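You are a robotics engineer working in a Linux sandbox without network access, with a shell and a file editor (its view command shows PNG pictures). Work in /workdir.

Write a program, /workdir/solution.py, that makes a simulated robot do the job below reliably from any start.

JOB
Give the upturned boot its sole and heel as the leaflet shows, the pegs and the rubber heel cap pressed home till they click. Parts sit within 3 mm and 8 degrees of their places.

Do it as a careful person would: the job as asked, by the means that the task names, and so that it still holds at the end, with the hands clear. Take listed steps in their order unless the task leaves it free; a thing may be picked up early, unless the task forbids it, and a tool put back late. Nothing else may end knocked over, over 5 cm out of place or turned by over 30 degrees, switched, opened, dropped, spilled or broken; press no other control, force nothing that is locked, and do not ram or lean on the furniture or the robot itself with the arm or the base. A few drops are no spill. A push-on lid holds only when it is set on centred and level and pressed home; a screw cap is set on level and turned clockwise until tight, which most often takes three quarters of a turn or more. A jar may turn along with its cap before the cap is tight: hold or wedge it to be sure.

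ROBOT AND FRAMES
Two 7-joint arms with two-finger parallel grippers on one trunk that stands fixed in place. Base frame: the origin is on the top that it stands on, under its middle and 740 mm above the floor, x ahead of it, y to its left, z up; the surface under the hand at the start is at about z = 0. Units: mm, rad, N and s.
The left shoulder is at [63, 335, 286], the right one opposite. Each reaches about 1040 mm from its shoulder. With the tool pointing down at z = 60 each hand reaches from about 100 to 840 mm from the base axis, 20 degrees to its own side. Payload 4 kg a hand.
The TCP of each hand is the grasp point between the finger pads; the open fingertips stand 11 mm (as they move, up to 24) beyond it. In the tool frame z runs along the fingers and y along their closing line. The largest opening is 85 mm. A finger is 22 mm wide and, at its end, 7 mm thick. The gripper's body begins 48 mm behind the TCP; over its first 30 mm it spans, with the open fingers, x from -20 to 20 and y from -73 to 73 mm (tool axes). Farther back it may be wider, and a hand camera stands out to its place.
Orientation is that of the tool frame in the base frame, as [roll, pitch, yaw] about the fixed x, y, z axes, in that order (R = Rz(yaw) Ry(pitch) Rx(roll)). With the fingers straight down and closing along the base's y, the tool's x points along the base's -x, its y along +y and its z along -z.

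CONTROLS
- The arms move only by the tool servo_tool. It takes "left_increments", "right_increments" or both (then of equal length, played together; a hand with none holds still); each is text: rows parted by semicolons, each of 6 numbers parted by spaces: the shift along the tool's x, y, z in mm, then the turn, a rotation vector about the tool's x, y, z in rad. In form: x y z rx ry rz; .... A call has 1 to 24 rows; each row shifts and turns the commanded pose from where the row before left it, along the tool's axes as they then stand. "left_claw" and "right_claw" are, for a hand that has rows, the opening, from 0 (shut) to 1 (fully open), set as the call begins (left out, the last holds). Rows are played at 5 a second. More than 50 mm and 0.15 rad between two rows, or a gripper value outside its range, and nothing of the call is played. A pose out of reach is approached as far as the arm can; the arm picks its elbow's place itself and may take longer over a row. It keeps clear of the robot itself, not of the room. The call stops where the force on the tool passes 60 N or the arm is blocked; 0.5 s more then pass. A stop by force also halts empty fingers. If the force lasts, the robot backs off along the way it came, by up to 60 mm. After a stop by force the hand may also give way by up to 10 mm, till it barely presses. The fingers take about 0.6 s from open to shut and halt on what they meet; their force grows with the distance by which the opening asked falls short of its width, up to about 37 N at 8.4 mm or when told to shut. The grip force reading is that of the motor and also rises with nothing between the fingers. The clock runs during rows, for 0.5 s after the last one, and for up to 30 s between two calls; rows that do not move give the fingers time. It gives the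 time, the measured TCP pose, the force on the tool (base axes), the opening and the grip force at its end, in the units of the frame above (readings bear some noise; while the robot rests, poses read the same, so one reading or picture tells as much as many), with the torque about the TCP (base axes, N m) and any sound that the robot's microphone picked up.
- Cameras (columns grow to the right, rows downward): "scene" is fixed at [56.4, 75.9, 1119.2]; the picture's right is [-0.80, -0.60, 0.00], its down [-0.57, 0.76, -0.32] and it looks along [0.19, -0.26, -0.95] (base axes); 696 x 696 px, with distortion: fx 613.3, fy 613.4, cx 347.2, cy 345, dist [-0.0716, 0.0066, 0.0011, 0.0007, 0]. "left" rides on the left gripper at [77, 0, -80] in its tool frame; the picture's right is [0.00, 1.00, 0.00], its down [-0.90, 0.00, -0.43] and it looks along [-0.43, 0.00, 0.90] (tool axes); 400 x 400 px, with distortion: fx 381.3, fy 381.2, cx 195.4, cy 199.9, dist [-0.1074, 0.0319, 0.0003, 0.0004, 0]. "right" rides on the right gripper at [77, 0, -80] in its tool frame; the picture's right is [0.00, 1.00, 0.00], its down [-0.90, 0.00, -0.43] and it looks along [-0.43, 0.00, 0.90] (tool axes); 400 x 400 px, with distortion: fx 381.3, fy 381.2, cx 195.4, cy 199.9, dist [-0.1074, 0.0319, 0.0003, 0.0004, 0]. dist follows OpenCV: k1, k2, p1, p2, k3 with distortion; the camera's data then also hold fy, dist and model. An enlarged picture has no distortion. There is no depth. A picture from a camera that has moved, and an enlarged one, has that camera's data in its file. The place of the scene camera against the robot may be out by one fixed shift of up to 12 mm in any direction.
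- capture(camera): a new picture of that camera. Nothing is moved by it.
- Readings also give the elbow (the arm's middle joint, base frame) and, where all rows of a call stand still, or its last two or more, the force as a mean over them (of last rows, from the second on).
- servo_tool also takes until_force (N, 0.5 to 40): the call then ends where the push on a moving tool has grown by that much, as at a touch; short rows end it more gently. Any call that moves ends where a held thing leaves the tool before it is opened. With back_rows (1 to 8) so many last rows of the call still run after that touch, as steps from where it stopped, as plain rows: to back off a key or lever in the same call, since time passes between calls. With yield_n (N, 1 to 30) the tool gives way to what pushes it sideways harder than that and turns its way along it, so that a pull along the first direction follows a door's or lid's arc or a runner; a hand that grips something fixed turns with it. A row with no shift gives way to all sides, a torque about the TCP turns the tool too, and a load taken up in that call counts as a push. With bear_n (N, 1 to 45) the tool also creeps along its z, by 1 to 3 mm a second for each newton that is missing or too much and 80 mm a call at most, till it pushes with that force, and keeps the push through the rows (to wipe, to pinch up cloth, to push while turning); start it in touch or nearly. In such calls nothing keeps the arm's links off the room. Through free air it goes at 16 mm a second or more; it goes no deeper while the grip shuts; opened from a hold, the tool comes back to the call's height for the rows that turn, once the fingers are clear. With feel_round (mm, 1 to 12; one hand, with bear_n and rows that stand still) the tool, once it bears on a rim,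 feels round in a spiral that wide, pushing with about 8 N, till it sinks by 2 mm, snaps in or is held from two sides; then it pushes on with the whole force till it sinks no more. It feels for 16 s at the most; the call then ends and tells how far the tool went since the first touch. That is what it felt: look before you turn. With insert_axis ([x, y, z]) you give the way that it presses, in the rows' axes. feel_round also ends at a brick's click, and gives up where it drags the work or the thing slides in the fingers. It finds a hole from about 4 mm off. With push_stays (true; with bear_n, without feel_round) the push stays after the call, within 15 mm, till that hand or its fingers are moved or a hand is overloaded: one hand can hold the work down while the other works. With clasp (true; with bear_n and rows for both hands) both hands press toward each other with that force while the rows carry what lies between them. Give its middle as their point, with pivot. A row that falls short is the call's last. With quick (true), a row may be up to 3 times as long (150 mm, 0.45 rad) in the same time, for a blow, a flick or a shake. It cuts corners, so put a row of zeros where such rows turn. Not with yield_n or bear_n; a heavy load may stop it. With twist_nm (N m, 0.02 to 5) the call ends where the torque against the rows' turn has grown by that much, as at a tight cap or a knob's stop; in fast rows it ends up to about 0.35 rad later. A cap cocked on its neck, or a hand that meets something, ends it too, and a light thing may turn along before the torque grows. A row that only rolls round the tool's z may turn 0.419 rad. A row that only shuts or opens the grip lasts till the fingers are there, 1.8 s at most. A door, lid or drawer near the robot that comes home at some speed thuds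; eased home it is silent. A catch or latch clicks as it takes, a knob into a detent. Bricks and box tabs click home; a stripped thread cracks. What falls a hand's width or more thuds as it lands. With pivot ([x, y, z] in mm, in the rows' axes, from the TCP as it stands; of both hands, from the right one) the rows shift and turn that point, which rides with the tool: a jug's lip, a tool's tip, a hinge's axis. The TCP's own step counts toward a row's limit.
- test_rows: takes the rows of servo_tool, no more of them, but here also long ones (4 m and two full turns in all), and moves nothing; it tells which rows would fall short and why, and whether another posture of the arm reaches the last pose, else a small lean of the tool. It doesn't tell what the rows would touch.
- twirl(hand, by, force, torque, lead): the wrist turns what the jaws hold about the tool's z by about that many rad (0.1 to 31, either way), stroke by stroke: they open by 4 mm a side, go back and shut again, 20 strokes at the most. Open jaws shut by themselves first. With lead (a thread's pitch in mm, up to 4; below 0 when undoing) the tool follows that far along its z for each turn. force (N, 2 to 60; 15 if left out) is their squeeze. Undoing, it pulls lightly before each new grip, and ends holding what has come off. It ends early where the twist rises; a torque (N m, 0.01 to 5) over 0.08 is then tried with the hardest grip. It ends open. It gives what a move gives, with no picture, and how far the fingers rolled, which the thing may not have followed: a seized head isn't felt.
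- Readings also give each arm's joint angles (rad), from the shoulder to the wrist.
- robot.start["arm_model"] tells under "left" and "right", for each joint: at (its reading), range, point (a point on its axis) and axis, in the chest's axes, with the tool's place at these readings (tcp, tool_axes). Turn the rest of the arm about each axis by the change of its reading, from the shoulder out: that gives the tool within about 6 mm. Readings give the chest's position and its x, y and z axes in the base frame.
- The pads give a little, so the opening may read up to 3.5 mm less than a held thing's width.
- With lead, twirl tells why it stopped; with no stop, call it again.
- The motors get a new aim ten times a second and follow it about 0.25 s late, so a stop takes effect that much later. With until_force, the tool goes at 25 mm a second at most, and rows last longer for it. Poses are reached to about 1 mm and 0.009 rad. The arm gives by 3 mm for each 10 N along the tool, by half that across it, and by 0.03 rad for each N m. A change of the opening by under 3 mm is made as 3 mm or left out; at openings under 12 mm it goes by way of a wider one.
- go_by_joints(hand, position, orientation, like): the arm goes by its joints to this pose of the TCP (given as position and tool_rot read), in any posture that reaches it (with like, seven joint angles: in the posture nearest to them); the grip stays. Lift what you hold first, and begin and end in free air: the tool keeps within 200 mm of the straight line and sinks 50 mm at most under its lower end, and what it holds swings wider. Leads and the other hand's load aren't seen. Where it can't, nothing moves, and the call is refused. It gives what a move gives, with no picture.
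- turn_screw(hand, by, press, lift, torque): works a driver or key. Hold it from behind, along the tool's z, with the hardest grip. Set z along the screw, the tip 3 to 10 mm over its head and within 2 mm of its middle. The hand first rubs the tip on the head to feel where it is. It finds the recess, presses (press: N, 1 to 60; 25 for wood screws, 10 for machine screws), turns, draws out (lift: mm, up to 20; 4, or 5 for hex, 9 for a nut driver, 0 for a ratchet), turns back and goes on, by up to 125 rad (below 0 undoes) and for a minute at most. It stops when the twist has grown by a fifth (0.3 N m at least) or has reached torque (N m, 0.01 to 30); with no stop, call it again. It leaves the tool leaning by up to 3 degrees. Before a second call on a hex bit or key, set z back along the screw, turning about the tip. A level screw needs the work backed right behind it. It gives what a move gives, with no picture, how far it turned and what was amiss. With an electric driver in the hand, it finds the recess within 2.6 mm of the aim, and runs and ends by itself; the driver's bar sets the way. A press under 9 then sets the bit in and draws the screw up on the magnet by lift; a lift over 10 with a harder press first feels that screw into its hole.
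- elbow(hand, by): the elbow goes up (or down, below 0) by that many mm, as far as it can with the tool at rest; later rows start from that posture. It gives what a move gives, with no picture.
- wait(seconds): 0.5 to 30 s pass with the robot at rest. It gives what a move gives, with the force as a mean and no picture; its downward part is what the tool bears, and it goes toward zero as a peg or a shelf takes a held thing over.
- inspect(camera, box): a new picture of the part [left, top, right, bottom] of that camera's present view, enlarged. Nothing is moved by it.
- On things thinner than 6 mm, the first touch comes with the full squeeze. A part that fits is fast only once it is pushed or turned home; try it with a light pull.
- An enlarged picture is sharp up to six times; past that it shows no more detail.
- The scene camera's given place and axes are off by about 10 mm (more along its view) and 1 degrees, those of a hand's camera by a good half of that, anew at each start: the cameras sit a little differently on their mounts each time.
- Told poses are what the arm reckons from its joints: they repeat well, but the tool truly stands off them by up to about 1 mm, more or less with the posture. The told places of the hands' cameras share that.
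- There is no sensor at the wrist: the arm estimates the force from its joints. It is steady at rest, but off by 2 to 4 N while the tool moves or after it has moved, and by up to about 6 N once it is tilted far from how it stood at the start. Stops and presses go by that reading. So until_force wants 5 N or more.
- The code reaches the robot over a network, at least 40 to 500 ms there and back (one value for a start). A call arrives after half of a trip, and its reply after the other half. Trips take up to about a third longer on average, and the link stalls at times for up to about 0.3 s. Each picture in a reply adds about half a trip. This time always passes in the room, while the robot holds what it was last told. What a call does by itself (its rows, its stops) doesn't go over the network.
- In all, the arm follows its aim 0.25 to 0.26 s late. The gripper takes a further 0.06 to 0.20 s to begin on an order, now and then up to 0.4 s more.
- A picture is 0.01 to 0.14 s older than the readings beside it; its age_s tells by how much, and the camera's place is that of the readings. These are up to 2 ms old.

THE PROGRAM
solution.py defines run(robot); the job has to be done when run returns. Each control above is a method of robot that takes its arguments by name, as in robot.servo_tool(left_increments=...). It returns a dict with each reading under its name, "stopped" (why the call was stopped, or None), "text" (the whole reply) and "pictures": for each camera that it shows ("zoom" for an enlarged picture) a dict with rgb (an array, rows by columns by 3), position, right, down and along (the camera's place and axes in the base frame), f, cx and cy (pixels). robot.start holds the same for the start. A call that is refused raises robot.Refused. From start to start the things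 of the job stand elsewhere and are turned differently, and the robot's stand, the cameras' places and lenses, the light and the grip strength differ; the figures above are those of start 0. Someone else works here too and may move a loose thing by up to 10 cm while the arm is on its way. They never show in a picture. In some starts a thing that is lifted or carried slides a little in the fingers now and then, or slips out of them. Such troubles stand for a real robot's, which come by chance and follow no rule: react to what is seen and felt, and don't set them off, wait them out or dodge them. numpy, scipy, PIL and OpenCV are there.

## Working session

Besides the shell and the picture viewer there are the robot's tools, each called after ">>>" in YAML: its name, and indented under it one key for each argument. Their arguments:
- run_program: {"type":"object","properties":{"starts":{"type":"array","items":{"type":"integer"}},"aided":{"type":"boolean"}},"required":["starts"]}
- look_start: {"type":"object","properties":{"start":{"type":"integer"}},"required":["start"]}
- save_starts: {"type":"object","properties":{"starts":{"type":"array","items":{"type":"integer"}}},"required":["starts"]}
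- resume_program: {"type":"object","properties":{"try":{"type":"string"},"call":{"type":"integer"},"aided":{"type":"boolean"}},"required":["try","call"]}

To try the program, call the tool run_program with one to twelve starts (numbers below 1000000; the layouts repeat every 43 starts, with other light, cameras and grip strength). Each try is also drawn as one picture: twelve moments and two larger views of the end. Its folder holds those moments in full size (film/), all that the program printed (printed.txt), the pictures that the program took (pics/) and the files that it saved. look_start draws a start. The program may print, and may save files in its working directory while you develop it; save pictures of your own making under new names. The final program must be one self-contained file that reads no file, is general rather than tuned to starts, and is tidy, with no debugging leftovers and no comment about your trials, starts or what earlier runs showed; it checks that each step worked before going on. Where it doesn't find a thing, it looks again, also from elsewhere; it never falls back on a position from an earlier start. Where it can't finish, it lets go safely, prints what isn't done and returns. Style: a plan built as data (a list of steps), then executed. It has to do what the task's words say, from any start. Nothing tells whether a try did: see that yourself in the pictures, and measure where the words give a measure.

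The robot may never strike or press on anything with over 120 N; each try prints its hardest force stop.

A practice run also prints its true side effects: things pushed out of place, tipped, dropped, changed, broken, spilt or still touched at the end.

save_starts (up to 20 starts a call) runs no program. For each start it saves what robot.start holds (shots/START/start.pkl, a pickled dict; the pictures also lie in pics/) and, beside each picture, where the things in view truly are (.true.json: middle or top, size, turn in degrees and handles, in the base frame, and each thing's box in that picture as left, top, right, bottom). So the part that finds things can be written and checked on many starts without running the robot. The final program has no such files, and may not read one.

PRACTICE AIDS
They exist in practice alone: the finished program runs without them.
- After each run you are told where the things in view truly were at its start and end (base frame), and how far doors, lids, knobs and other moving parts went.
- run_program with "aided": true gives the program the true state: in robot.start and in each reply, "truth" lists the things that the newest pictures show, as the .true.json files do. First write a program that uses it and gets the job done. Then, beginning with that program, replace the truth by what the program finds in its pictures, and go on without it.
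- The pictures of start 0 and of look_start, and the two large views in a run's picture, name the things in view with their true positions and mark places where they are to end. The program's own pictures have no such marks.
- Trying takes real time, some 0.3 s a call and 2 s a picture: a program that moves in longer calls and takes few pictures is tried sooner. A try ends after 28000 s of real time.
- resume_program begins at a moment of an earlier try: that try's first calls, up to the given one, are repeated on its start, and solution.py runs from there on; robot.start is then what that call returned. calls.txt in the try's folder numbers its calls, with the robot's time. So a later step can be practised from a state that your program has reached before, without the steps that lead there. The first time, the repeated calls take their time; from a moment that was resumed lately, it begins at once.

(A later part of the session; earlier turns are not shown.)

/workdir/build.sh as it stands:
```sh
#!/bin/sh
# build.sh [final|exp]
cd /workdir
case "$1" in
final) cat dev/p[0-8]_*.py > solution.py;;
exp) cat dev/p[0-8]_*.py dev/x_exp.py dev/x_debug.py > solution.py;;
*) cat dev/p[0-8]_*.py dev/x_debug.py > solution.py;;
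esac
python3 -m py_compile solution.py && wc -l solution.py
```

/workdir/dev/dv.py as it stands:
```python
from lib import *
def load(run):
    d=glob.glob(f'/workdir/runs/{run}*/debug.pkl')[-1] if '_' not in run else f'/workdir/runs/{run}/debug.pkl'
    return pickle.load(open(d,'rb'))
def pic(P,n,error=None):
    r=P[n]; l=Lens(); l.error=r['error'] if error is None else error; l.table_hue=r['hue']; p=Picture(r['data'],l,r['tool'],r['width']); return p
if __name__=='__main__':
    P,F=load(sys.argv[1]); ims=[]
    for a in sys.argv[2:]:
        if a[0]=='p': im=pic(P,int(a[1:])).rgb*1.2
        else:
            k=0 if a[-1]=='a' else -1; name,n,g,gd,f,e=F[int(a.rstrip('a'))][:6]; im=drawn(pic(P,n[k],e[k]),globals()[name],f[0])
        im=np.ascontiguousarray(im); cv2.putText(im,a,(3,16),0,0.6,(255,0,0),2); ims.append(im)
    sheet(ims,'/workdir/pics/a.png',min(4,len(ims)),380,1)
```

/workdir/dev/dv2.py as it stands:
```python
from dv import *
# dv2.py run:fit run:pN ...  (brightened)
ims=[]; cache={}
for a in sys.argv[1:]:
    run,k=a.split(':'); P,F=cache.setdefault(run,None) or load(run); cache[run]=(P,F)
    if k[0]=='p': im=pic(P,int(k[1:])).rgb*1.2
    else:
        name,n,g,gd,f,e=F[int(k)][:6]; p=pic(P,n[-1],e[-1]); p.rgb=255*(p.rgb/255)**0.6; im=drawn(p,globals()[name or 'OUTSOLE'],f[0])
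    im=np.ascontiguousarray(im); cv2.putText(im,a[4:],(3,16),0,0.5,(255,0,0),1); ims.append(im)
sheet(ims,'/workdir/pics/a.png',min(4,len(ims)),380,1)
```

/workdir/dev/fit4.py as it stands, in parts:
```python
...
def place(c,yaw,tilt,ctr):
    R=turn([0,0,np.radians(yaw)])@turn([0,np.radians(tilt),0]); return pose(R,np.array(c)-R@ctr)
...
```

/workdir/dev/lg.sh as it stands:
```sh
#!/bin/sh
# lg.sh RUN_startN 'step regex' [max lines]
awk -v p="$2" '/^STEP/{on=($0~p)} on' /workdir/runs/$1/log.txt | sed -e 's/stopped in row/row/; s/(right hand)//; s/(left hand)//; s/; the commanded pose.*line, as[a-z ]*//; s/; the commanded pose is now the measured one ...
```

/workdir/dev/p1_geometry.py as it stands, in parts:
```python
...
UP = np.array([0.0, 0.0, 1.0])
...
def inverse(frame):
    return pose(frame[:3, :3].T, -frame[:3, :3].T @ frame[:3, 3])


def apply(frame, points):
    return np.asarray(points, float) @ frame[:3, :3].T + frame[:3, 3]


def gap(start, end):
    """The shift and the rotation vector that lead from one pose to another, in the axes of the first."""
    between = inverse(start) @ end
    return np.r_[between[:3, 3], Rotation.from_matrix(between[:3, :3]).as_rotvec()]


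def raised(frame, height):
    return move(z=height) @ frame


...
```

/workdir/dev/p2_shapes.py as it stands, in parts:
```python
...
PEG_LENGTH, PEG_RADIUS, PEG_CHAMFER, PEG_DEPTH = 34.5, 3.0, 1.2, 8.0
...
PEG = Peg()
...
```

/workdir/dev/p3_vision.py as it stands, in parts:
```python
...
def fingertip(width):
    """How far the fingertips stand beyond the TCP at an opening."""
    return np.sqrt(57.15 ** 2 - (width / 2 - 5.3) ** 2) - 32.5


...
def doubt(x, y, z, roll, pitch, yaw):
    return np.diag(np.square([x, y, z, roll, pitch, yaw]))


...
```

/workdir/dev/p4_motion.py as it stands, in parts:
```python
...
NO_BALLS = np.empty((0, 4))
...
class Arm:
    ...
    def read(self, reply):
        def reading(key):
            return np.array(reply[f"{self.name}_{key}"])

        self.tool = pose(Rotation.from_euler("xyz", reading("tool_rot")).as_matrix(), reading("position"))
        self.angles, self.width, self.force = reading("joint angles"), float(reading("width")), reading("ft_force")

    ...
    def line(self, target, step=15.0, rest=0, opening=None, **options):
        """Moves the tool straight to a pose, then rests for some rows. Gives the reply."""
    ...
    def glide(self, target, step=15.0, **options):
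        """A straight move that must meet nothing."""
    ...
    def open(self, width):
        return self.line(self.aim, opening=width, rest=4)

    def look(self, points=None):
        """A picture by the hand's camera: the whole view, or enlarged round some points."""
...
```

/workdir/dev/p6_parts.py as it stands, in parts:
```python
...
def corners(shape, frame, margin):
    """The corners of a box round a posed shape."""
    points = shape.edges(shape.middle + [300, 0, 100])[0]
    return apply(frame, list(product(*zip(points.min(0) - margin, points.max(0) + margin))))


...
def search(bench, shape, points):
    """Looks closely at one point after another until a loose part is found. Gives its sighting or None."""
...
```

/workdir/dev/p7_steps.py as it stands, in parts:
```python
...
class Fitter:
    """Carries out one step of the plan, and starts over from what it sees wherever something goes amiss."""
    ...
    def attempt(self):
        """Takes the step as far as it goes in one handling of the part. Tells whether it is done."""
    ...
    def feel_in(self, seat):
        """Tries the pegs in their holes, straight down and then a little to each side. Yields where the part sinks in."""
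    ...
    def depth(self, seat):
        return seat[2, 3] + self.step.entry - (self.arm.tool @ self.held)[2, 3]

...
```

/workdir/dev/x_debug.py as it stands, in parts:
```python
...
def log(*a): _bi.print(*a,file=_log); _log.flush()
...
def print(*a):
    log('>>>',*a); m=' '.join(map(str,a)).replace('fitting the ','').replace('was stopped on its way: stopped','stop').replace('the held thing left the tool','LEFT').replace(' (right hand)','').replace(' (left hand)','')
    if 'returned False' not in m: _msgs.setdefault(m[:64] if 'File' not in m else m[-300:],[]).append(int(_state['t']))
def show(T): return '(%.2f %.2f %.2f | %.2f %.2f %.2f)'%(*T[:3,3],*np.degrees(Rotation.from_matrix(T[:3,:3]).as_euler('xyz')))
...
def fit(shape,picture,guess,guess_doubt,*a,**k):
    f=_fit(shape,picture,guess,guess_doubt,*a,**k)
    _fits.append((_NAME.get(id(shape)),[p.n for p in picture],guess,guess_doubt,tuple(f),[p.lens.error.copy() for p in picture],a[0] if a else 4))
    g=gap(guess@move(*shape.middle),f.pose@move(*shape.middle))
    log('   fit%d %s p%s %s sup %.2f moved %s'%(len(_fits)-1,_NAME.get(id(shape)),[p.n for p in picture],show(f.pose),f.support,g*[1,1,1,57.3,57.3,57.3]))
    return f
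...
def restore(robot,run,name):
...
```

```bash
cd /workdir && dev/lg.sh 041_start37 'peg 1' 70 200 | grep -v "fit[0-9]"; echo; dev/lg.sh 041_start25 'peg 1' 50 200 | grep -v "fit[0-9]"
```

```text
STEP peg 1 call 46
 r travel t127 #47 [ 228.2 -106. 172.8] err [ 0.04 -0.19 -0.05 -0.01 -0.29 -0.24] w85.3 F[ 1. 1. -1.] 
 grip right (0.00 0.00 45.10 | 180.00 0.00 -15.00) pitch 0 cost 0.0 side 1 cpu 0.3
 r travel t139 #51 [217.2 -70.9 93.5] err [-0.43 0.17 0.46 0.28 -0.23 -0.15] w85.3 F[ 2. -1. 0.] 
 r line t141 #52 [217.2 -70.9 93.5] err [-0.07 0.43 0.16 0.23 -0.12 -0.03] w15.0 F[ 1. -1. 0.] {'opening': 15.0} 
 r line t142 #54 [217.2 -71.4 72.5] err [ 0.09 0.25 -0.01 0.26 -0.22 -0.15] w15.0 F[ 3. -1. -2.] {'until_force': 15.0} 
 r line t144 #55 [217.1 -71.5 48.5] err [-0.48 -0.02 0.4 0.26 -0.16 -0.15] w15.0 F[ 2. -1. -0.] {'until_force': 8.0} 
 r line t146 #56 [217.1 -71.5 48.5] err [-0.48 -0.02 0.4 0.26 -0.22 -0.15] w5.4 F[ 2. -1. -0.] {'opening': 0.0} 
 r line t148 #57 [217.1 -71.5 93.5] err [ 0.36 0.1 -0.31 0.26 -0.16 -0.03] w5.4 F[ 0. 0. -1.] 
 r travel t152 #60 [305. 103.3 207.2] err [-0.39 -0.35 -0.05 -0. -0. -0.03] w5.4 F[ 1. 1. -0.] 
 r line t154 #62 [304.9 103.2 190.4] err [ 0.29 -0.16 0.16 -0.04 0.02 -0.03] w5.4 F[ 2. 0. -0.] {'until_force': 10.0} 
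 r line t156 #63 [304.9 103.2 180.4] err [ 0.39 0.21 -3.84 -0.04 0.13 -0.04] w5.4 F[ 1. -1. 7.] {'until_force': 8.0} 
 depth 3.2
 r line t159 #64 [304.9 103.2 167.4] err [ 3.42 0.05 -9.85 -0.04 0.82 -0.15] w5.4 F[ 2. 2. 14.] {'until_force': 15.0} 
 r line t161 #65 [304.9 103.2 167.4] err [ 3.5 0. -9.95 -0.04 0.82 -0.1 ] w15.0 F[ 1. 0. -0.] {'opening': 15.0} 
 r line t162 #66 [304.9 103.2 212.4] err [-0.14 -0.5 -1.04 -0.15 0.02 -0.03] w15.0 F[ 1. 0. -2.] 
>>> peg 1: attempt returned False
>>> peg 1: press
 r travel t165 #67 [ 320.7 -260.1 330. ] err [-0.56 0.55 0.2 -0.09 -0.11 0.1 ] w15.0 F[ 1. 1. -1.] 
 l travel t169 #68 [279.3 122.8 210.7] err [ 0.08 -0.58 -0.01 0.21 0.11 -0.02] w85.3 F[ 1. 0. -1.] 
 l travel t172 #70 [303.5 100.8 238.2] err [-0.33 0.04 0.28 0.09 -0.17 -0.08] w85.3 F[ 4. 3. -1.] 
 l line t174 #71 [303.5 100.8 207.2] err [ 0.02 0.25 0.18 0.09 -0.17 -0.08] w0.0 F[ 2. 1. -0.] {'opening': 0.0} 
 l line t179 #72 [303.5 100.8 173.2] err [-0.19 0.18 0.58 0.09 -0.29 0.03] w0.0 F[ 2. 2. -0.] {'until_force': 25.0} 
 l line t182 #73 [303.5 100.8 238.2] err [-0.05 0.04 0.78 0.09 -0.17 -0.08] w0.0 F[ 1. 3. -2.] 
 l travel t184 #74 [281.3 120.9 248.8] err [ 0.15 -0.18 0.11 -0.04 -0. 0.03] w0.0 F[ 0. 0. -2.] 
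 l line t186 #75 [281.3 120.9 248.8] err [-0.35 -0.04 -0.18 -0.04 -0. 0.03] w84.7 F[ 0. -0. -1.] {'opening': 85.0} 
 r travel t189 #77 [ 389. -520. 660.] err [ 0.14 0.7 0.12 0.02 -0.18 -0.07] w15.0 F[ 2. -1. -0.] 
 l travel t191 #78 [198.2 -87.9 170.5] err [-0.2 0.23 0.25 0.19 -0.29 0.05] w84.7 F[-0. 1. -0.] 
 grip left (0.00 -0.00 45.10 | 180.00 0.00 -150.00) pitch 0 cost 0.0 side 1 cpu 0.8
 l travel t194 #81 [ 208.9 -110.6 93.5] err [-0.26 0.07 0.22 -0.18 0.12 -0.1 ] w84.7 F[ 1. 3. -1.] 
 l line t196 #82 [ 208.9 -110.6 93.5] err [-0.23 -0.02 0.12 -0.12 0.12 -0.22] w15.6 F[ 1. 3. -1.] {'opening': 15.0} 
 l line t198 #84 [ 208.7 -111.3 72.4] err [ 0.08 0.25 0.38 -0.03 -0.22 -0.22] w15.6 F[-0. 1. 1.] {'until_force': 15.0} 
 l line t200 #85 [ 208.9 -111.4 48.4] err [ 0.36 -0.09 0.69 0.03 -0.22 -0.1 ] w15.6 F[ 0. 1. -1.] {'until_force': 8.0} 
 l line t202 #86 [ 208.9 -111.4 48.4] err [ 0.36 -0.09 0.59 0.03 -0.22 -0.1 ] w6.1 F[-0. 1. -0.] {'opening': 0.0} 
 l line t204 #87 [ 208.9 -111.4 93.4] err [-0.12 -0.25 -0.01 -0.09 -0.22 -0.16] w6.1 F[-0. 3. -2.] 
 l travel t209 #91 [306.5 102.8 206.5] err [-0.07 0.16 0.32 -0.11 0.2 0.13] w6.1 F[1. 1. 0.] 
 l line t210 #93 [306.3 102.3 189.5] err [-0.57 0.57 -0.42 -0.31 0.05 0.25] w6.1 F[-1. -0. 2.] {'until_force': 10.0} 
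 l line t212 #94 [306.3 102.3 179.5] err [ 0.99 -0.54 -6.22 0.03 0.34 0.14] w6.1 F[2. 1. 1.] {'until_force': 8.0} row 7 : FORCE
 l line t213 #95 [307.7 102.3 189.5] err [-0.56 -0.42 0.88 -0.14 0.17 0.14] w6.1 F[-0. 1. -1.] {'until_force': 20.0} 
 l line t215 #96 [307.7 102.3 179.5] err [ 0.7 0.16 -4.32 -0.14 0.28 0.14] w5.4 F[1. 2. 1.] {'until_force': 8.0} row 7 : FORCE
 depth 2.7
>>> peg 1: probe [1.4 0. ]
 l line t219 #97 [307.7 102.3 166.5] err [ 3.24 0.46 -6.12 -0.03 0.85 0.14] w5.4 F[-0. 2. -0.] {'until_force': 15.0} row 12 : FORCE: snap
 l line t220 #98 [307.7 102.3 172.6] err [ 3.25 0.46 -0.3 -0.03 0.85 0.14] w15.0 F[-1. 3. 0.] {'opening': 15.0} 
 l line t222 #99 [307.7 102.3 217.6] err [ 3.04 0.1 -0.4 -0.03 0.91 0.14] w15.0 F[ 1. 1. -2.] 

STEP peg 1 call 46
 r travel t135 #47 [ 506.6 -565.7 183. ] err [ 0.39 0.22 -0.55 0.04 0.11 0.13] w85.3 F[-0. 0. -0.] 
 r travel t140 #49 [201.2 -88.5 183. ] err [ 0.29 -0. 0.06 -0.25 -0. 0.12] w85.3 F[ 1. -0. -1.] 
 grip right (0.00 0.00 45.10 | 180.00 0.00 -45.00) pitch 0 cost 0.0 side 1 cpu 0.3
 r travel t145 #52 [191. -33.1 94.1] err [ 0.4 -0.35 0.02 0.02 -0.24 -0.2 ] w85.3 F[-0. -2. -0.] 
 r line t147 #53 [191. -33.1 94.1] err [ 0.22 -0.27 0.12 0.02 -0.24 -0.2 ] w15.3 F[-0. -2. -0.] {'opening': 15.0} 
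 r line t149 #55 [190.7 -31.9 72.9] err [-0.56 0.24 0.52 -0.04 0.22 -0.08] w15.3 F[ 0. -2. 0.] {'until_force': 15.0} 
 r line t151 #56 [190.8 -31.8 48.9] err [-0.13 -0. -0.28 -0.04 0.22 -0.2 ] w15.3 F[-1. -1. -1.] {'until_force': 8.0} 
 r line t153 #57 [190.8 -31.8 48.9] err [-0.23 0.04 -0.18 -0.04 0.22 -0.2 ] w5.6 F[-1. -1. -1.] {'opening': 0.0} 
 r line t154 #58 [190.8 -31.8 93.9] err [-0.22 -0.18 -0.38 0.09 0.28 -0.2 ] w5.6 F[ 0. -0. -2.] 
 r travel t159 #61 [305.4 103.7 207.9] err [ 0.65 0.21 0.15 0.11 0.16 -0.16] w5.6 F[-0. 0. -2.] 
 r line t161 #63 [305.9 103.9 190.8] err [-0.2 0.47 0.47 0.33 0.06 -0.15] w5.6 F[-0. 0. -2.] {'until_force': 10.0} 
 r line t163 #64 [305.9 103.9 180.8] err [ 0.75 -0.14 -4.92 0.33 0.06 -0.15] w5.6 F[-1. -1. 1.] {'until_force': 8.0} row 7 : FORCE
 r line t164 #65 [307.3 103.9 190.8] err [-0.39 0.34 0.97 0.33 -0.06 -0.15] w5.6 F[-0. -1. -1.] {'until_force': 20.0} 
 r line t166 #66 [307.3 103.9 180.8] err [ 1.36 -1.08 -3.62 0.14 0.23 0.25] w5.6 F[-2. -1. 7.] {'until_force': 8.0} 
 depth 3.4
>>> peg 1: probe [1.4 0. ]
 r line t169 #67 [307.3 103.9 167.8] err [ 5.16 -1.35 -10.19 0.14 0.97 0.26] w5.6 F[-0. 2. 15.] {'until_force': 15.0} 
 r line t171 #68 [307.3 103.9 167.8] err [ 5.11 -1.44 -10.29 0.27 0.97 0.25] w14.8 F[ 1. -2. -0.] {'opening': 15.0} 
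 r line t172 #69 [307.3 103.9 212.8] err [ 0.11 0.41 0.18 -0.08 -0.06 0.25] w14.8 F[-1. -0. -2.] 
>>> peg 1: attempt returned False
>>> peg 1: press
 r travel t175 #70 [ 320.7 -260. 330. ] err [-0.05 0.59 -0.3 0.32 0.23 -0.13] w14.8 F[ 2. 2. -1.] 
 l travel t179 #71 [293.4 127.3 213.8] err [-0.12 0.77 0.45 -0.03 0.11 -0.01] w85.3 F[ 1. -0. -1.] 
 l travel t182 #73 [301.3 102.1 238.5] err [ 0.5 -0.18 0.01 -0.09 -0.11 0.1 ] w85.3 F[ 2. 2. -2.] 
 l line t184 #74 [301.3 102.1 207.5] err [-0.11 0.27 0.11 -0.09 -0.17 0.1 ] w0.0 F[-0. 0. -1.] {'opening': 0.0} 
 l line t189 #75 [301.3 102.1 173.5] err [ 5.2 -5.32 -15.79 1.12 0.92 -0.08] w0.0 F[0. 1. 3.] {'until_force': 25.0} row 23 : FORCE
 l line t191 #76 [301.3 102.1 238.5] err [ 4.17 -4.53 1.71 1.01 0.92 -0.08] w0.0 F[ 0. 0. -2.] 
 l travel t193 #77 [294.9 124.8 251.8] err [-0.05 0.05 -0.61 0.06 -0.12 0.1 ] w0.0 F[-0. -0. -2.] 
 l line t195 #78 [294.9 124.8 251.8] err [ 0.04 0.15 -0.37 0.06 -0.18 0.1 ] w85.3 F[-0. -0. -2.] {'opening': 85.0} 
 r travel t199 #80 [ 427. -428.3 660. ] err [ 0.08 -0.07 0.59 -0. -0.12 0.32] w14.8 F[-0. 1. -2.] 
 l travel t201 #81 [207.3 -47.7 173.4] err [ 0.19 0.17 0.33 0.26 -0. -0.15] w85.3 F[ 2. 1. -2.] 
 grip left (-0.00 -0.00 45.10 | 180.00 0.00 180.00) pitch 0 cost 0.0 side 1 cpu 1.0
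 l travel t206 #84 [202.9 -68.1 93.5] err [-0.37 -0.31 0.32 0.1 0.08 0.04] w85.3 F[ 0. -0. -0.] 
 l line t208 #85 [202.9 -68.1 93.5] err [-0.37 -0.31 0.42 -0.01 0.08 0.04] w15.3 F[ 0. 0. -0.] {'opening': 15.0} 
 l line t210 #87 [203.5 -69.6 72.3] err [-0.61 -0.25 -0.03 -0.08 0.25 0.04] w15.3 F[0. 0. 0.] {'until_force': 15.0} 
 l line t212 #88 [203.6 -69.7 48.3] err [-0.15 -0.03 -0.22 -0.08 0.25 0.04] w15.3 F[-0. 0. -1.] {'until_force': 8.0} 
 l line t213 #89 [203.6 -69.7 48.3] err [ 0.37 -0.26 -0.52 0.03 -0.03 -0.02] w6.0 F[0. 1. 1.] {'opening': 0.0} 
 l line t215 #90 [203.6 -69.7 93.3] err [ 0.26 0.02 -0.32 0.03 0.08 -0.02] w6.0 F[ 1. 1. -3.] 
 l travel t220 #94 [305.4 103.1 207.6] err [ 0.22 -0.11 0.4 0.13 0.1 -0.06] w6.0 F[ 1. 1. -1.] 
```

```bash
cd /workdir && grep -E "#(63|64|65|97|94) " runs/041_start37/log.txt | cut -c1-520; grep -E "#(75) " runs/041_start25/log.txt | cut -c1-520; grep -h "until_force': 15.0}" runs/041_start{13,24,26,5}/log.txt | grep snap | cut -c1-330 | head -8
```

```text
  r line t156 #63 [304.9 103.2 180.4] err [ 0.39  0.21 -3.84 -0.04  0.13 -0.04] w5.4 F[ 1. -1.  7.] {'until_force': 8.0}  
  r line t159 #64 [304.9 103.2 167.4] err [ 3.42  0.05 -9.85 -0.04  0.82 -0.15] w5.4 F[ 2.  2. 14.] {'until_force': 15.0}  
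  r line t161 #65 [304.9 103.2 167.4] err [ 3.5   0.   -9.95 -0.04  0.82 -0.1 ] w15.0 F[ 1.  0. -0.] {'opening': 15.0}  
  l line t212 #94 [306.3 102.3 179.5] err [ 0.99 -0.54 -6.22  0.03  0.34  0.14] w6.1 F[2. 1. 1.] {'until_force': 8.0} stopped in row 7 (left hand): the force on the tool changed by as much as was asked; the commanded pose now lies on the row's line, as far along as th 
  l line t219 #97 [307.7 102.3 166.5] err [ 3.24  0.46 -6.12 -0.03  0.85  0.14] w5.4 F[-0.  2. -0.] {'until_force': 15.0} stopped in row 12 (left hand): the force on the tool changed by as much as was asked; the commanded pose now lies on the row's line, as far along as t heard: snap
  l line t189 #75 [301.3 102.1 173.5] err [  5.2   -5.32 -15.79   1.12   0.92  -0.08] w0.0 F[0. 1. 3.] {'until_force': 25.0} stopped in row 23 (left hand): the force on the tool changed by as much as was asked; the commanded pose now lies on the row's line, as far along as t 
  l line t164 #66 [255.4  53.9 167.4] err [  1.35  -0.05 -10.22  -0.12  -0.     0.05] w5.4 F[-2. -2.  2.] {'until_force': 15.0} stopped in row 9 (left hand): the force on the tool changed by as much as was asked; the commanded pose now lies on the row's line, as far along as th heard: snap
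  l line t206 #92 [277.9  54.1 167.3] err [  0.98  -0.64 -11.94  -0.09   0.24  -0.22] w5.4 F[ 5. -1. -1.] {'until_force': 15.0} stopped in row 10 (left hand): the force on the tool changed by as much as was asked; the commanded pose now lies on the row's line, as far along as t heard: snap
  l line t249 #115 [268.6  71.9 170. ] err [-5.54 -0.33 -9.82 -0.07  0.15  0.19] w6.1 F[ 2. -0.  1.] {'until_force': 15.0} stopped in row 9 (left hand): the force on the tool changed by as much as was asked; the commanded pose now lies on the row's line, as far along as th heard: snap
  r line t165 #65 [204.9 103.5 169.2] err [ 1.86 -0.18 -5.17 -0.12  0.26  0.18] w6.0 F[1. 1. 8.] {'until_force': 15.0}  heard: snap
  l line t209 #88 [229.9 103.1 168.4] err [ 2.15  0.1  -5.64 -0.16  0.56 -0.02] w5.7 F[ 1. -2.  3.] {'until_force': 15.0} stopped in row 11 (left hand): the force on the tool changed by as much as was asked; the commanded pose now lies on the row's line, as far along as t heard: snap
  l line t243 #109 [217.4 124.7 167.2] err [ 1.98 -0.03 -5.68  0.07  0.34  0.13] w5.7 F[-2. -2. 14.] {'until_force': 15.0}  heard: snap
  r line t161 #63 [255.1 103.6 169.7] err [ -1.37   0.17 -10.56  -0.19   0.09  -0.08] w5.5 F[-0. -1.  0.] {'until_force': 15.0} stopped in row 12 (right hand): the force on the tool changed by as much as was asked; the commanded pose now lies on the row's line, as far along as  heard: snap
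  l line t205 #86 [278.7 104.4 167.7] err [ -0.04   0.15 -10.89   0.     0.19   0.02] w5.5 F[ 0. -0.  2.] {'until_force': 15.0} stopped in row 10 (left hand): the force on the tool changed by as much as was asked; the commanded pose now lies on the row's line, as far along as t heard: snap
```

```bash
cd /workdir && dev/lg.sh 041_start37 'peg [12]' 200 150 | grep -E "fit[0-9]|STEP|>>>" | head -24;  dev/lg.sh 041_start25 'peg [12]' 200 150 | grep -E "fit[0-9]|STEP|>>>" | head -16
```

```text
STEP peg 1 call 46
 fit20 PEG_BLOCK p[24] (208.00 -110.58 -0.22 | 0.01 0.03 77.29) sup 1.00 moved [-0.03 0.55 -0.22 0.01 0.03 -0.71]
 fit21 PEG_BLOCK p[25] (208.01 -110.42 -0.42 | 0.12 0.32 77.25) sup 1.00 moved [ 0.24 -0.01 -0.2 0.12 0.3 -0.04]
 fit22 PEG p[26] (216.98 -71.70 3.39 | 0.15 0.33 77.25) sup 0.98 moved [-0.28 -0.2 0.04 0.02 0. 0. ]
 fit23 PEG p[27] (217.41 -71.38 49.30 | 0.10 0.39 77.13) sup 1.00 moved [-0.39 0. 0.21 -0.03 0.12 -0. ]
 fit24 PEG p[28] (304.79 103.28 162.69 | -0.04 -0.00 75.13) sup 0.67 moved [ 0.13 -0.09 -0.11 -0.04 -0.01 0. ]
 fit25 PEG p[28] (304.69 103.12 162.35 | -0.03 0.04 75.12) sup 0.67 moved [-0.05 -0.04 -0.45 -0.03 0.04 -0. ]
 fit26 PEG p[28] (304.70 103.10 162.33 | -0.04 0.05 75.12) sup 0.67 moved [-0.06 -0.05 -0.47 -0.04 0.04 -0. ]
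>>> peg 1: attempt returned False
>>> peg 1: press
 fit27 PEG_BLOCK p[31] (209.16 -111.04 -0.30 | -0.02 0.04 77.47) sup 0.99 moved [ 0.36 0.4 -0.3 -0.02 0.04 -0.53]
 fit28 PEG_BLOCK p[32] (209.31 -110.99 -0.58 | -0.27 0.17 77.48) sup 0.99 moved [ 0.11 -0.08 -0.28 -0.25 0.13 0.01]
 fit29 PEG p[33] (209.26 -111.45 3.28 | -0.46 -0.01 77.48) sup 1.00 moved [-0.53 -0. -0.14 -0.2 -0.18 -0. ]
 fit30 PEG p[34] (209.20 -110.47 49.16 | -0.41 -0.14 77.53) sup 0.83 moved [ 0.45 0.1 0.28 -0.04 -0.18 -0. ]
 fit31 PEG p[35] (305.94 103.49 161.99 | 0.04 0.21 105.08) sup 0.94 moved [ 0.4 -0.24 0.04 0.05 -0.01 -0.01]
>>> peg 1: probe [1.4 0. ]
STEP peg 2 call 99
 fit32 PEG_BLOCK p[36] (209.02 -111.08 -0.31 | -0.02 0.05 77.44) sup 1.00 moved [-0.49 0.24 -0.31 -0.02 0.05 -0.56]
 fit33 PEG_BLOCK p[37] (209.10 -111.00 -0.58 | -0.21 0.15 77.46) sup 0.99 moved [ 0.12 -0. -0.27 -0.19 0.1 0.03]
 fit34 PEG p[38] (200.22 -150.40 3.43 | -0.39 0.00 77.46) sup 1.00 moved [-0.43 0.15 -0.09 -0.18 -0.15 -0. ]
 fit35 PEG p[39] (199.94 -149.04 48.82 | -0.10 -0.31 77.46) sup 0.94 moved [ 0.41 0.14 0.19 0.1 -0.09 0. ]
 fit36 PEG p[40] (329.45 103.73 162.08 | 0.34 -0.15 105.20) sup 1.00 moved [0.08 0.58 0.27 0.29 0.07 0.01]
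>>> peg 2: attempt returned False
>>> peg 2: press
STEP peg 1 call 46
 fit20 PEG_BLOCK p[25] (204.62 -69.46 -0.23 | -0.01 -0.05 110.55) sup 0.99 moved [ 0.54 0.1 -0.23 -0.01 -0.06 2.55]
 fit21 PEG_BLOCK p[26] (204.63 -69.46 -0.48 | -0.04 -0.71 110.52) sup 0.99 moved [-0.19 0. -0.25 -0.03 -0.65 -0.02]
 fit22 PEG p[27] (190.85 -31.57 3.82 | -0.20 -0.21 110.52) sup 0.98 moved [ 0.52 -0.33 -0.2 -0.16 0.5 0. ]
 fit23 PEG p[28] (190.44 -31.83 49.23 | -0.08 -0.23 110.52) sup 1.00 moved [-0.33 0.26 0.21 0.08 0.11 0. ]
 fit24 PEG p[29] (305.14 104.09 162.90 | 0.19 -0.27 105.19) sup 0.91 moved [ 0.01 0.63 0.17 0.23 -0.08 -0.01]
>>> peg 1: probe [1.4 0. ]
>>> peg 1: attempt returned False
>>> peg 1: press
 fit25 PEG_BLOCK p[32] (203.44 -69.49 -0.28 | 0.00 0.09 110.32) sup 0.99 moved [ 0.75 0.34 -0.28 0. 0.09 2.32]
 fit26 PEG_BLOCK p[33] (203.50 -69.20 -0.57 | -0.10 0.72 110.31) sup 0.99 moved [ 0.43 -0.13 -0.29 -0.1 0.63 -0.01]
 fit27 PEG p[34] (203.90 -70.11 3.18 | -0.17 0.55 110.31) sup 0.95 moved [-1.09 -0.05 -0.27 -0.07 -0.17 -0. ]
 fit28 PEG p[35] (203.36 -69.01 48.60 | -0.25 0.33 110.30) sup 1.00 moved [ 1.1 -0.13 0.64 -0.08 -0.33 -0.01]
 fit29 PEG p[36] (304.42 103.72 162.26 | -0.07 0.07 134.89) sup 1.00 moved [ 0.1 0.24 0.05 0.06 -0.04 0.01]
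STEP peg 2 call 100
 fit30 PEG_BLOCK p[37] (203.33 -69.14 -0.26 | 0.00 0.08 110.32) sup 0.99 moved [ 0.51 0.4 -0.26 -0. 0.08 2.32]
```

```bash
cd /workdir/dev && python3 dv2.py 041_start37:24 041_start37:p29 041_start37:p30 041_start37:36 041_start37:p41 041_start25:24 041_start25:p30 041_start25:p31
```

```text
(no output)
```

View /workdir/pics/a.png

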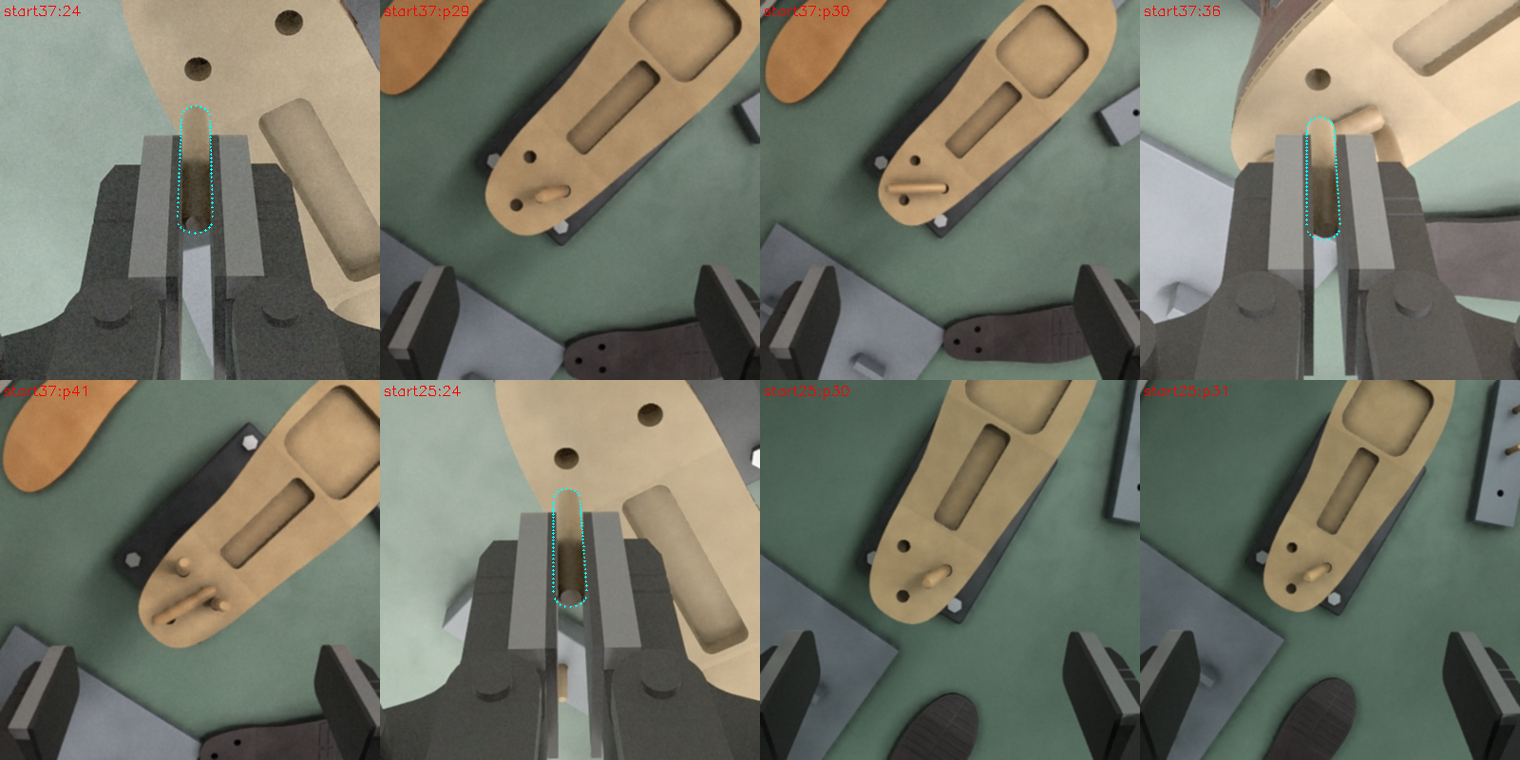

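```bash
cd /workdir; python3 - <<'EOF'
import re,glob
for f in sorted(glob.glob('/workdir/runs/0[34][18]_start*/log.txt')):
    L=open(f).read().split('\n'); step=''; out=[]
    for i,l in enumerate(L):
        if l.startswith('STEP'): step=l
        if 'peg' in step and "'until_force': 15.0" in l and 'depth' in L[i-1]+L[i-2]:
            e=[float(x) for x in re.search(r'err \[(.*?)\]',l).group(1).split()]; F=re.search(r'F\[(.*?)\]',l).group(1).split()[2]
            d=re.search(r'depth (\S+)',L[i-1]+' '+L[i-2]).group(1)
            out.append('%s d%s over%.1f x%.1f F%s%s%s'%(l[2],d,12+e[2],e[0],F,' stop' if 'stopped' in l else '',' SNAP' if 'snap' in l else ' ---'))
    if out: print(f.split('/')[3],' | '.join(out))
EOF
```

```text
041_start13 l d4.2 over1.8 x1.4 F2. stop SNAP | l d3.4 over0.1 x1.0 F-1. stop SNAP | l d3.9 over2.2 x-5.5 F1. stop SNAP
041_start18 r d2.6 over5.1 x2.8 F15. SNAP | r d3.2 over4.4 x-0.1 F14. SNAP | l d2.9 over10.3 x8.0 F3. stop SNAP
041_start20 r d3.0 over4.3 x3.0 F12. SNAP | r d3.2 over5.0 x3.2 F8. SNAP | r d2.6 over5.5 x0.4 F10. SNAP
041_start22 r d2.7 over1.3 x1.3 F0. stop SNAP | r d3.2 over2.4 x0.2 F18. SNAP | r d2.7 over1.2 x-0.7 F1. stop SNAP
041_start24 r d3.6 over6.8 x1.9 F8. SNAP | l d3.6 over6.4 x2.1 F3. stop SNAP | l d3.0 over6.3 x2.0 F14. SNAP
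041_start25 r d3.4 over1.8 x5.2 F15. --- | l d3.7 over6.2 x2.6 F9. SNAP | l d2.6 over4.7 x3.4 F12. --- | l d3.3 over8.0 x5.2 F12. ---
041_start26 r d3.2 over1.4 x-1.4 F0. stop SNAP | l d3.8 over1.1 x-0.0 F2. stop SNAP | l d3.6 over3.1 x1.8 F22. SNAP
041_start27 l d3.9 over2.9 x1.5 F20. SNAP | l d3.2 over0.8 x1.1 F4. stop SNAP | l d2.7 over1.7 x-6.4 F1. stop SNAP
041_start36 r d2.8 over1.5 x-0.4 F18. SNAP | l d4.1 over3.6 x1.5 F18. SNAP | l d3.3 over13.0 x8.8 F18. SNAP
041_start37 r d3.2 over2.2 x3.4 F14. --- | l d2.7 over5.9 x3.2 F-0. stop SNAP | l d2.9 over5.1 x3.2 F15. --- | l d4.1 over12.9 x6.7 F17. ---
041_start5 l d3.7 over3.1 x2.2 F13. SNAP | l d3.2 over4.3 x2.8 F13. SNAP | l d3.2 over3.5 x2.6 F13. SNAP
041_start7 r d2.7 over2.8 x-0.1 F-1. stop SNAP | l d3.9 over1.3 x1.2 F-0. stop SNAP | l d3.0 over1.2 x1.5 F0. stop SNAP
```

```bash
cd /workdir && cat > dev/x_exp.py <<'EOF'
def experiment(robot):
    b,plan=restore(robot,'041_start37','peg 1')
    def push(self,seat):
        arm=self.arm; place=next(self.feel_in(seat)); d=self.depth(seat); T=arm.tool.copy(); e=gap(place@inverse(self.held),T)
        arm.aim=arm.aim
        arm.line(raised(place@inverse(self.held),self.step.entry-d),2,rest=2)
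        arm.open(15); peg=T@self.held; self.held=None; arm.load=NO_BALLS
        top=apply(peg,PEG_LENGTH*UP); tool=raised(arm.aim,top[2]-apply(arm.aim,fingertip(0)*UP)[2])
        arm.glide(raised(tool,6),5)
        p=arm.look(corners(PEG,peg,12)); f=fit(PEG,[p],peg,doubt(2,2,1,0.15,0.15,0.01),4,lambda q:q[...,2]>6)
        _bi.print('depth %.1f'%d,'err',e[:2],'lean',show(f.pose),'%.2f'%f.support,'pic',p.n)
        arm.open(0)
        for k in (6,9,12,15):
            r=arm.line(raised(tool,-k),1.5,until_force=25); _bi.print('  ',k,gap(tool,arm.tool)[:3],arm.force,arm.clicked,'stop' if r['stopped'] else '')
            if arm.clicked: break
        arm.line(raised(tool,30),8); self.held=np.eye(4)
    for st in plan[:3]:
        ft=Fitter(b,st._replace(lower=push)); ft.attempt(); b.room.pegs.append(st.seat[:2,3])
EOF
./build.sh exp
```

```text
1801 solution.py
```

>>> resume_program:
  try: "041_start37"
  call: 46

```text
start 37: the program ran to its end; ended at 265 s after 88 calls; force stops 0; side effects: none; picture: runs/042_start37/film.png
truly, at the start (base frame, mm): leather midsole middle [487.0, 73.0, 5.0], turned 93.0 degrees; rubber outsole middle [123.0, 156.0, 9.0], turned -132.0 degrees; brown heel lift middle [452.0, -318.0, 19.0], turned -89.0 degrees; cream heel lift middle [450.0, -148.0, 19.0], turned -89.0 degrees; red heel lift middle [451.0, -233.0, 19.0], turned -89.0 degrees; steel shank middle [350.0, -150.0, 19.0], turned -89.0 degrees; cork filler middle [351.0, -235.0, 19.0], turned -89.0 degrees; beech peg middle [217.0, -71.0, 21.0], turned -103.0 degrees; beech peg middle [208.0, -110.0, 21.0], turned -103.0 degrees; beech peg middle [199.0, -149.0, 21.0], turned -103.0 degrees; rubber heel cap middle [352.0, -320.0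, 21.0], turned -89.0 degrees; leaflet middle [641.0, 67.0, 133.0], turned -90.0 degrees; heel board middle [396.0, -235.0, 9.0], turned -89.0 degrees
truly, at the end (base frame, mm): leather midsole middle [487.0, 73.0, 5.0], turned 93.0 degrees; rubber outsole middle [123.0, 156.0, 9.0], turned -132.0 degrees; brown heel lift middle [452.0, -318.0, 19.0], turned -89.0 degrees; cream heel lift middle [450.0, -148.0, 19.0], turned -89.0 degrees; red heel lift middle [451.0, -233.0, 19.0], turned -89.0 degrees; steel shank middle [350.0, -150.0, 19.0], turned -89.0 degrees; cork filler middle [351.0, -235.0, 19.0], turned -89.0 degrees; beech peg middle [305.0, 104.0, 152.0], turned -106.0 degrees; beech peg middle [329.0, 104.0, 152.0], turned -120.0 degrees; beech peg middle [317.0, 126.0, 152.0], turned -77.0 degrees; rubber heel cap middle [352.0, -320.0, 21.0], turned -89.0 degrees; sole board middle [267.0, 349.0, 14.0], turned -79.0 degrees; peg block middle [208.0, -110.0, 8.0], turned -103.0 degrees; leaflet middle [641.0, 67.0, 133.0], turned -90.0 degrees
depth 3.8 err [0.66 0.39] lean (310.52 97.06 139.67 | -12.42 10.06 74.19) 0.51 pic 10
   6 [1.09 0.15 0.85] [1.1 1.8 6.7] False 
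   9 [2.09 0.5  1.95] [1.4 0.8 9.3] False 
   12 [ 1.59 -0.36  5.65] [ 1.3 -0.2  9.6] True 
depth 3.0 err [-0.22 -0.1 ] lean (325.20 99.77 140.25 | 4.56 14.25 60.90) 0.92 pic 16
   6 [ 0.81 -0.31  0.71] [ 1.7 -0.7  6.3] False 
   9 [ 1.23 -0.03  2.41] [ 1.6 -0.2  8.7] False 
   12 [ 0.72 -0.23  6.71] [ 0.6 -0.2  8.8] True 
depth 3.8 err [-0.36 -0.12] lean (314.89 118.10 139.68 | 5.88 14.00 105.78) 0.96 pic 22
   6 [ 1.75 -0.3   0.32] [1.3 2.  7.5] False 
   9 [ 2.14 -0.29  0.76] [ 1.   2.8 10.5] False 
   12 [2.85 0.41 4.9 ] [ 1.3  0.  10.6] True
```

```bash
cd /workdir/dev && grep -n "fit[0-9]* PEG p\[\(10\|16\|22\)\]" ../runs/042_start37/log.txt | cut -c1-60; python3 dv2.py 042_start37:p10 042_start37:p16 042_start37:p22
```

```text
24:   fit7 PEG p[10] (310.52 97.06 139.67 | -12.42 10.06 74.
54:   fit13 PEG p[16] (325.20 99.77 140.25 | 4.56 14.25 60.9
84:   fit19 PEG p[22] (314.89 118.10 139.68 | 5.88 14.00 105
```

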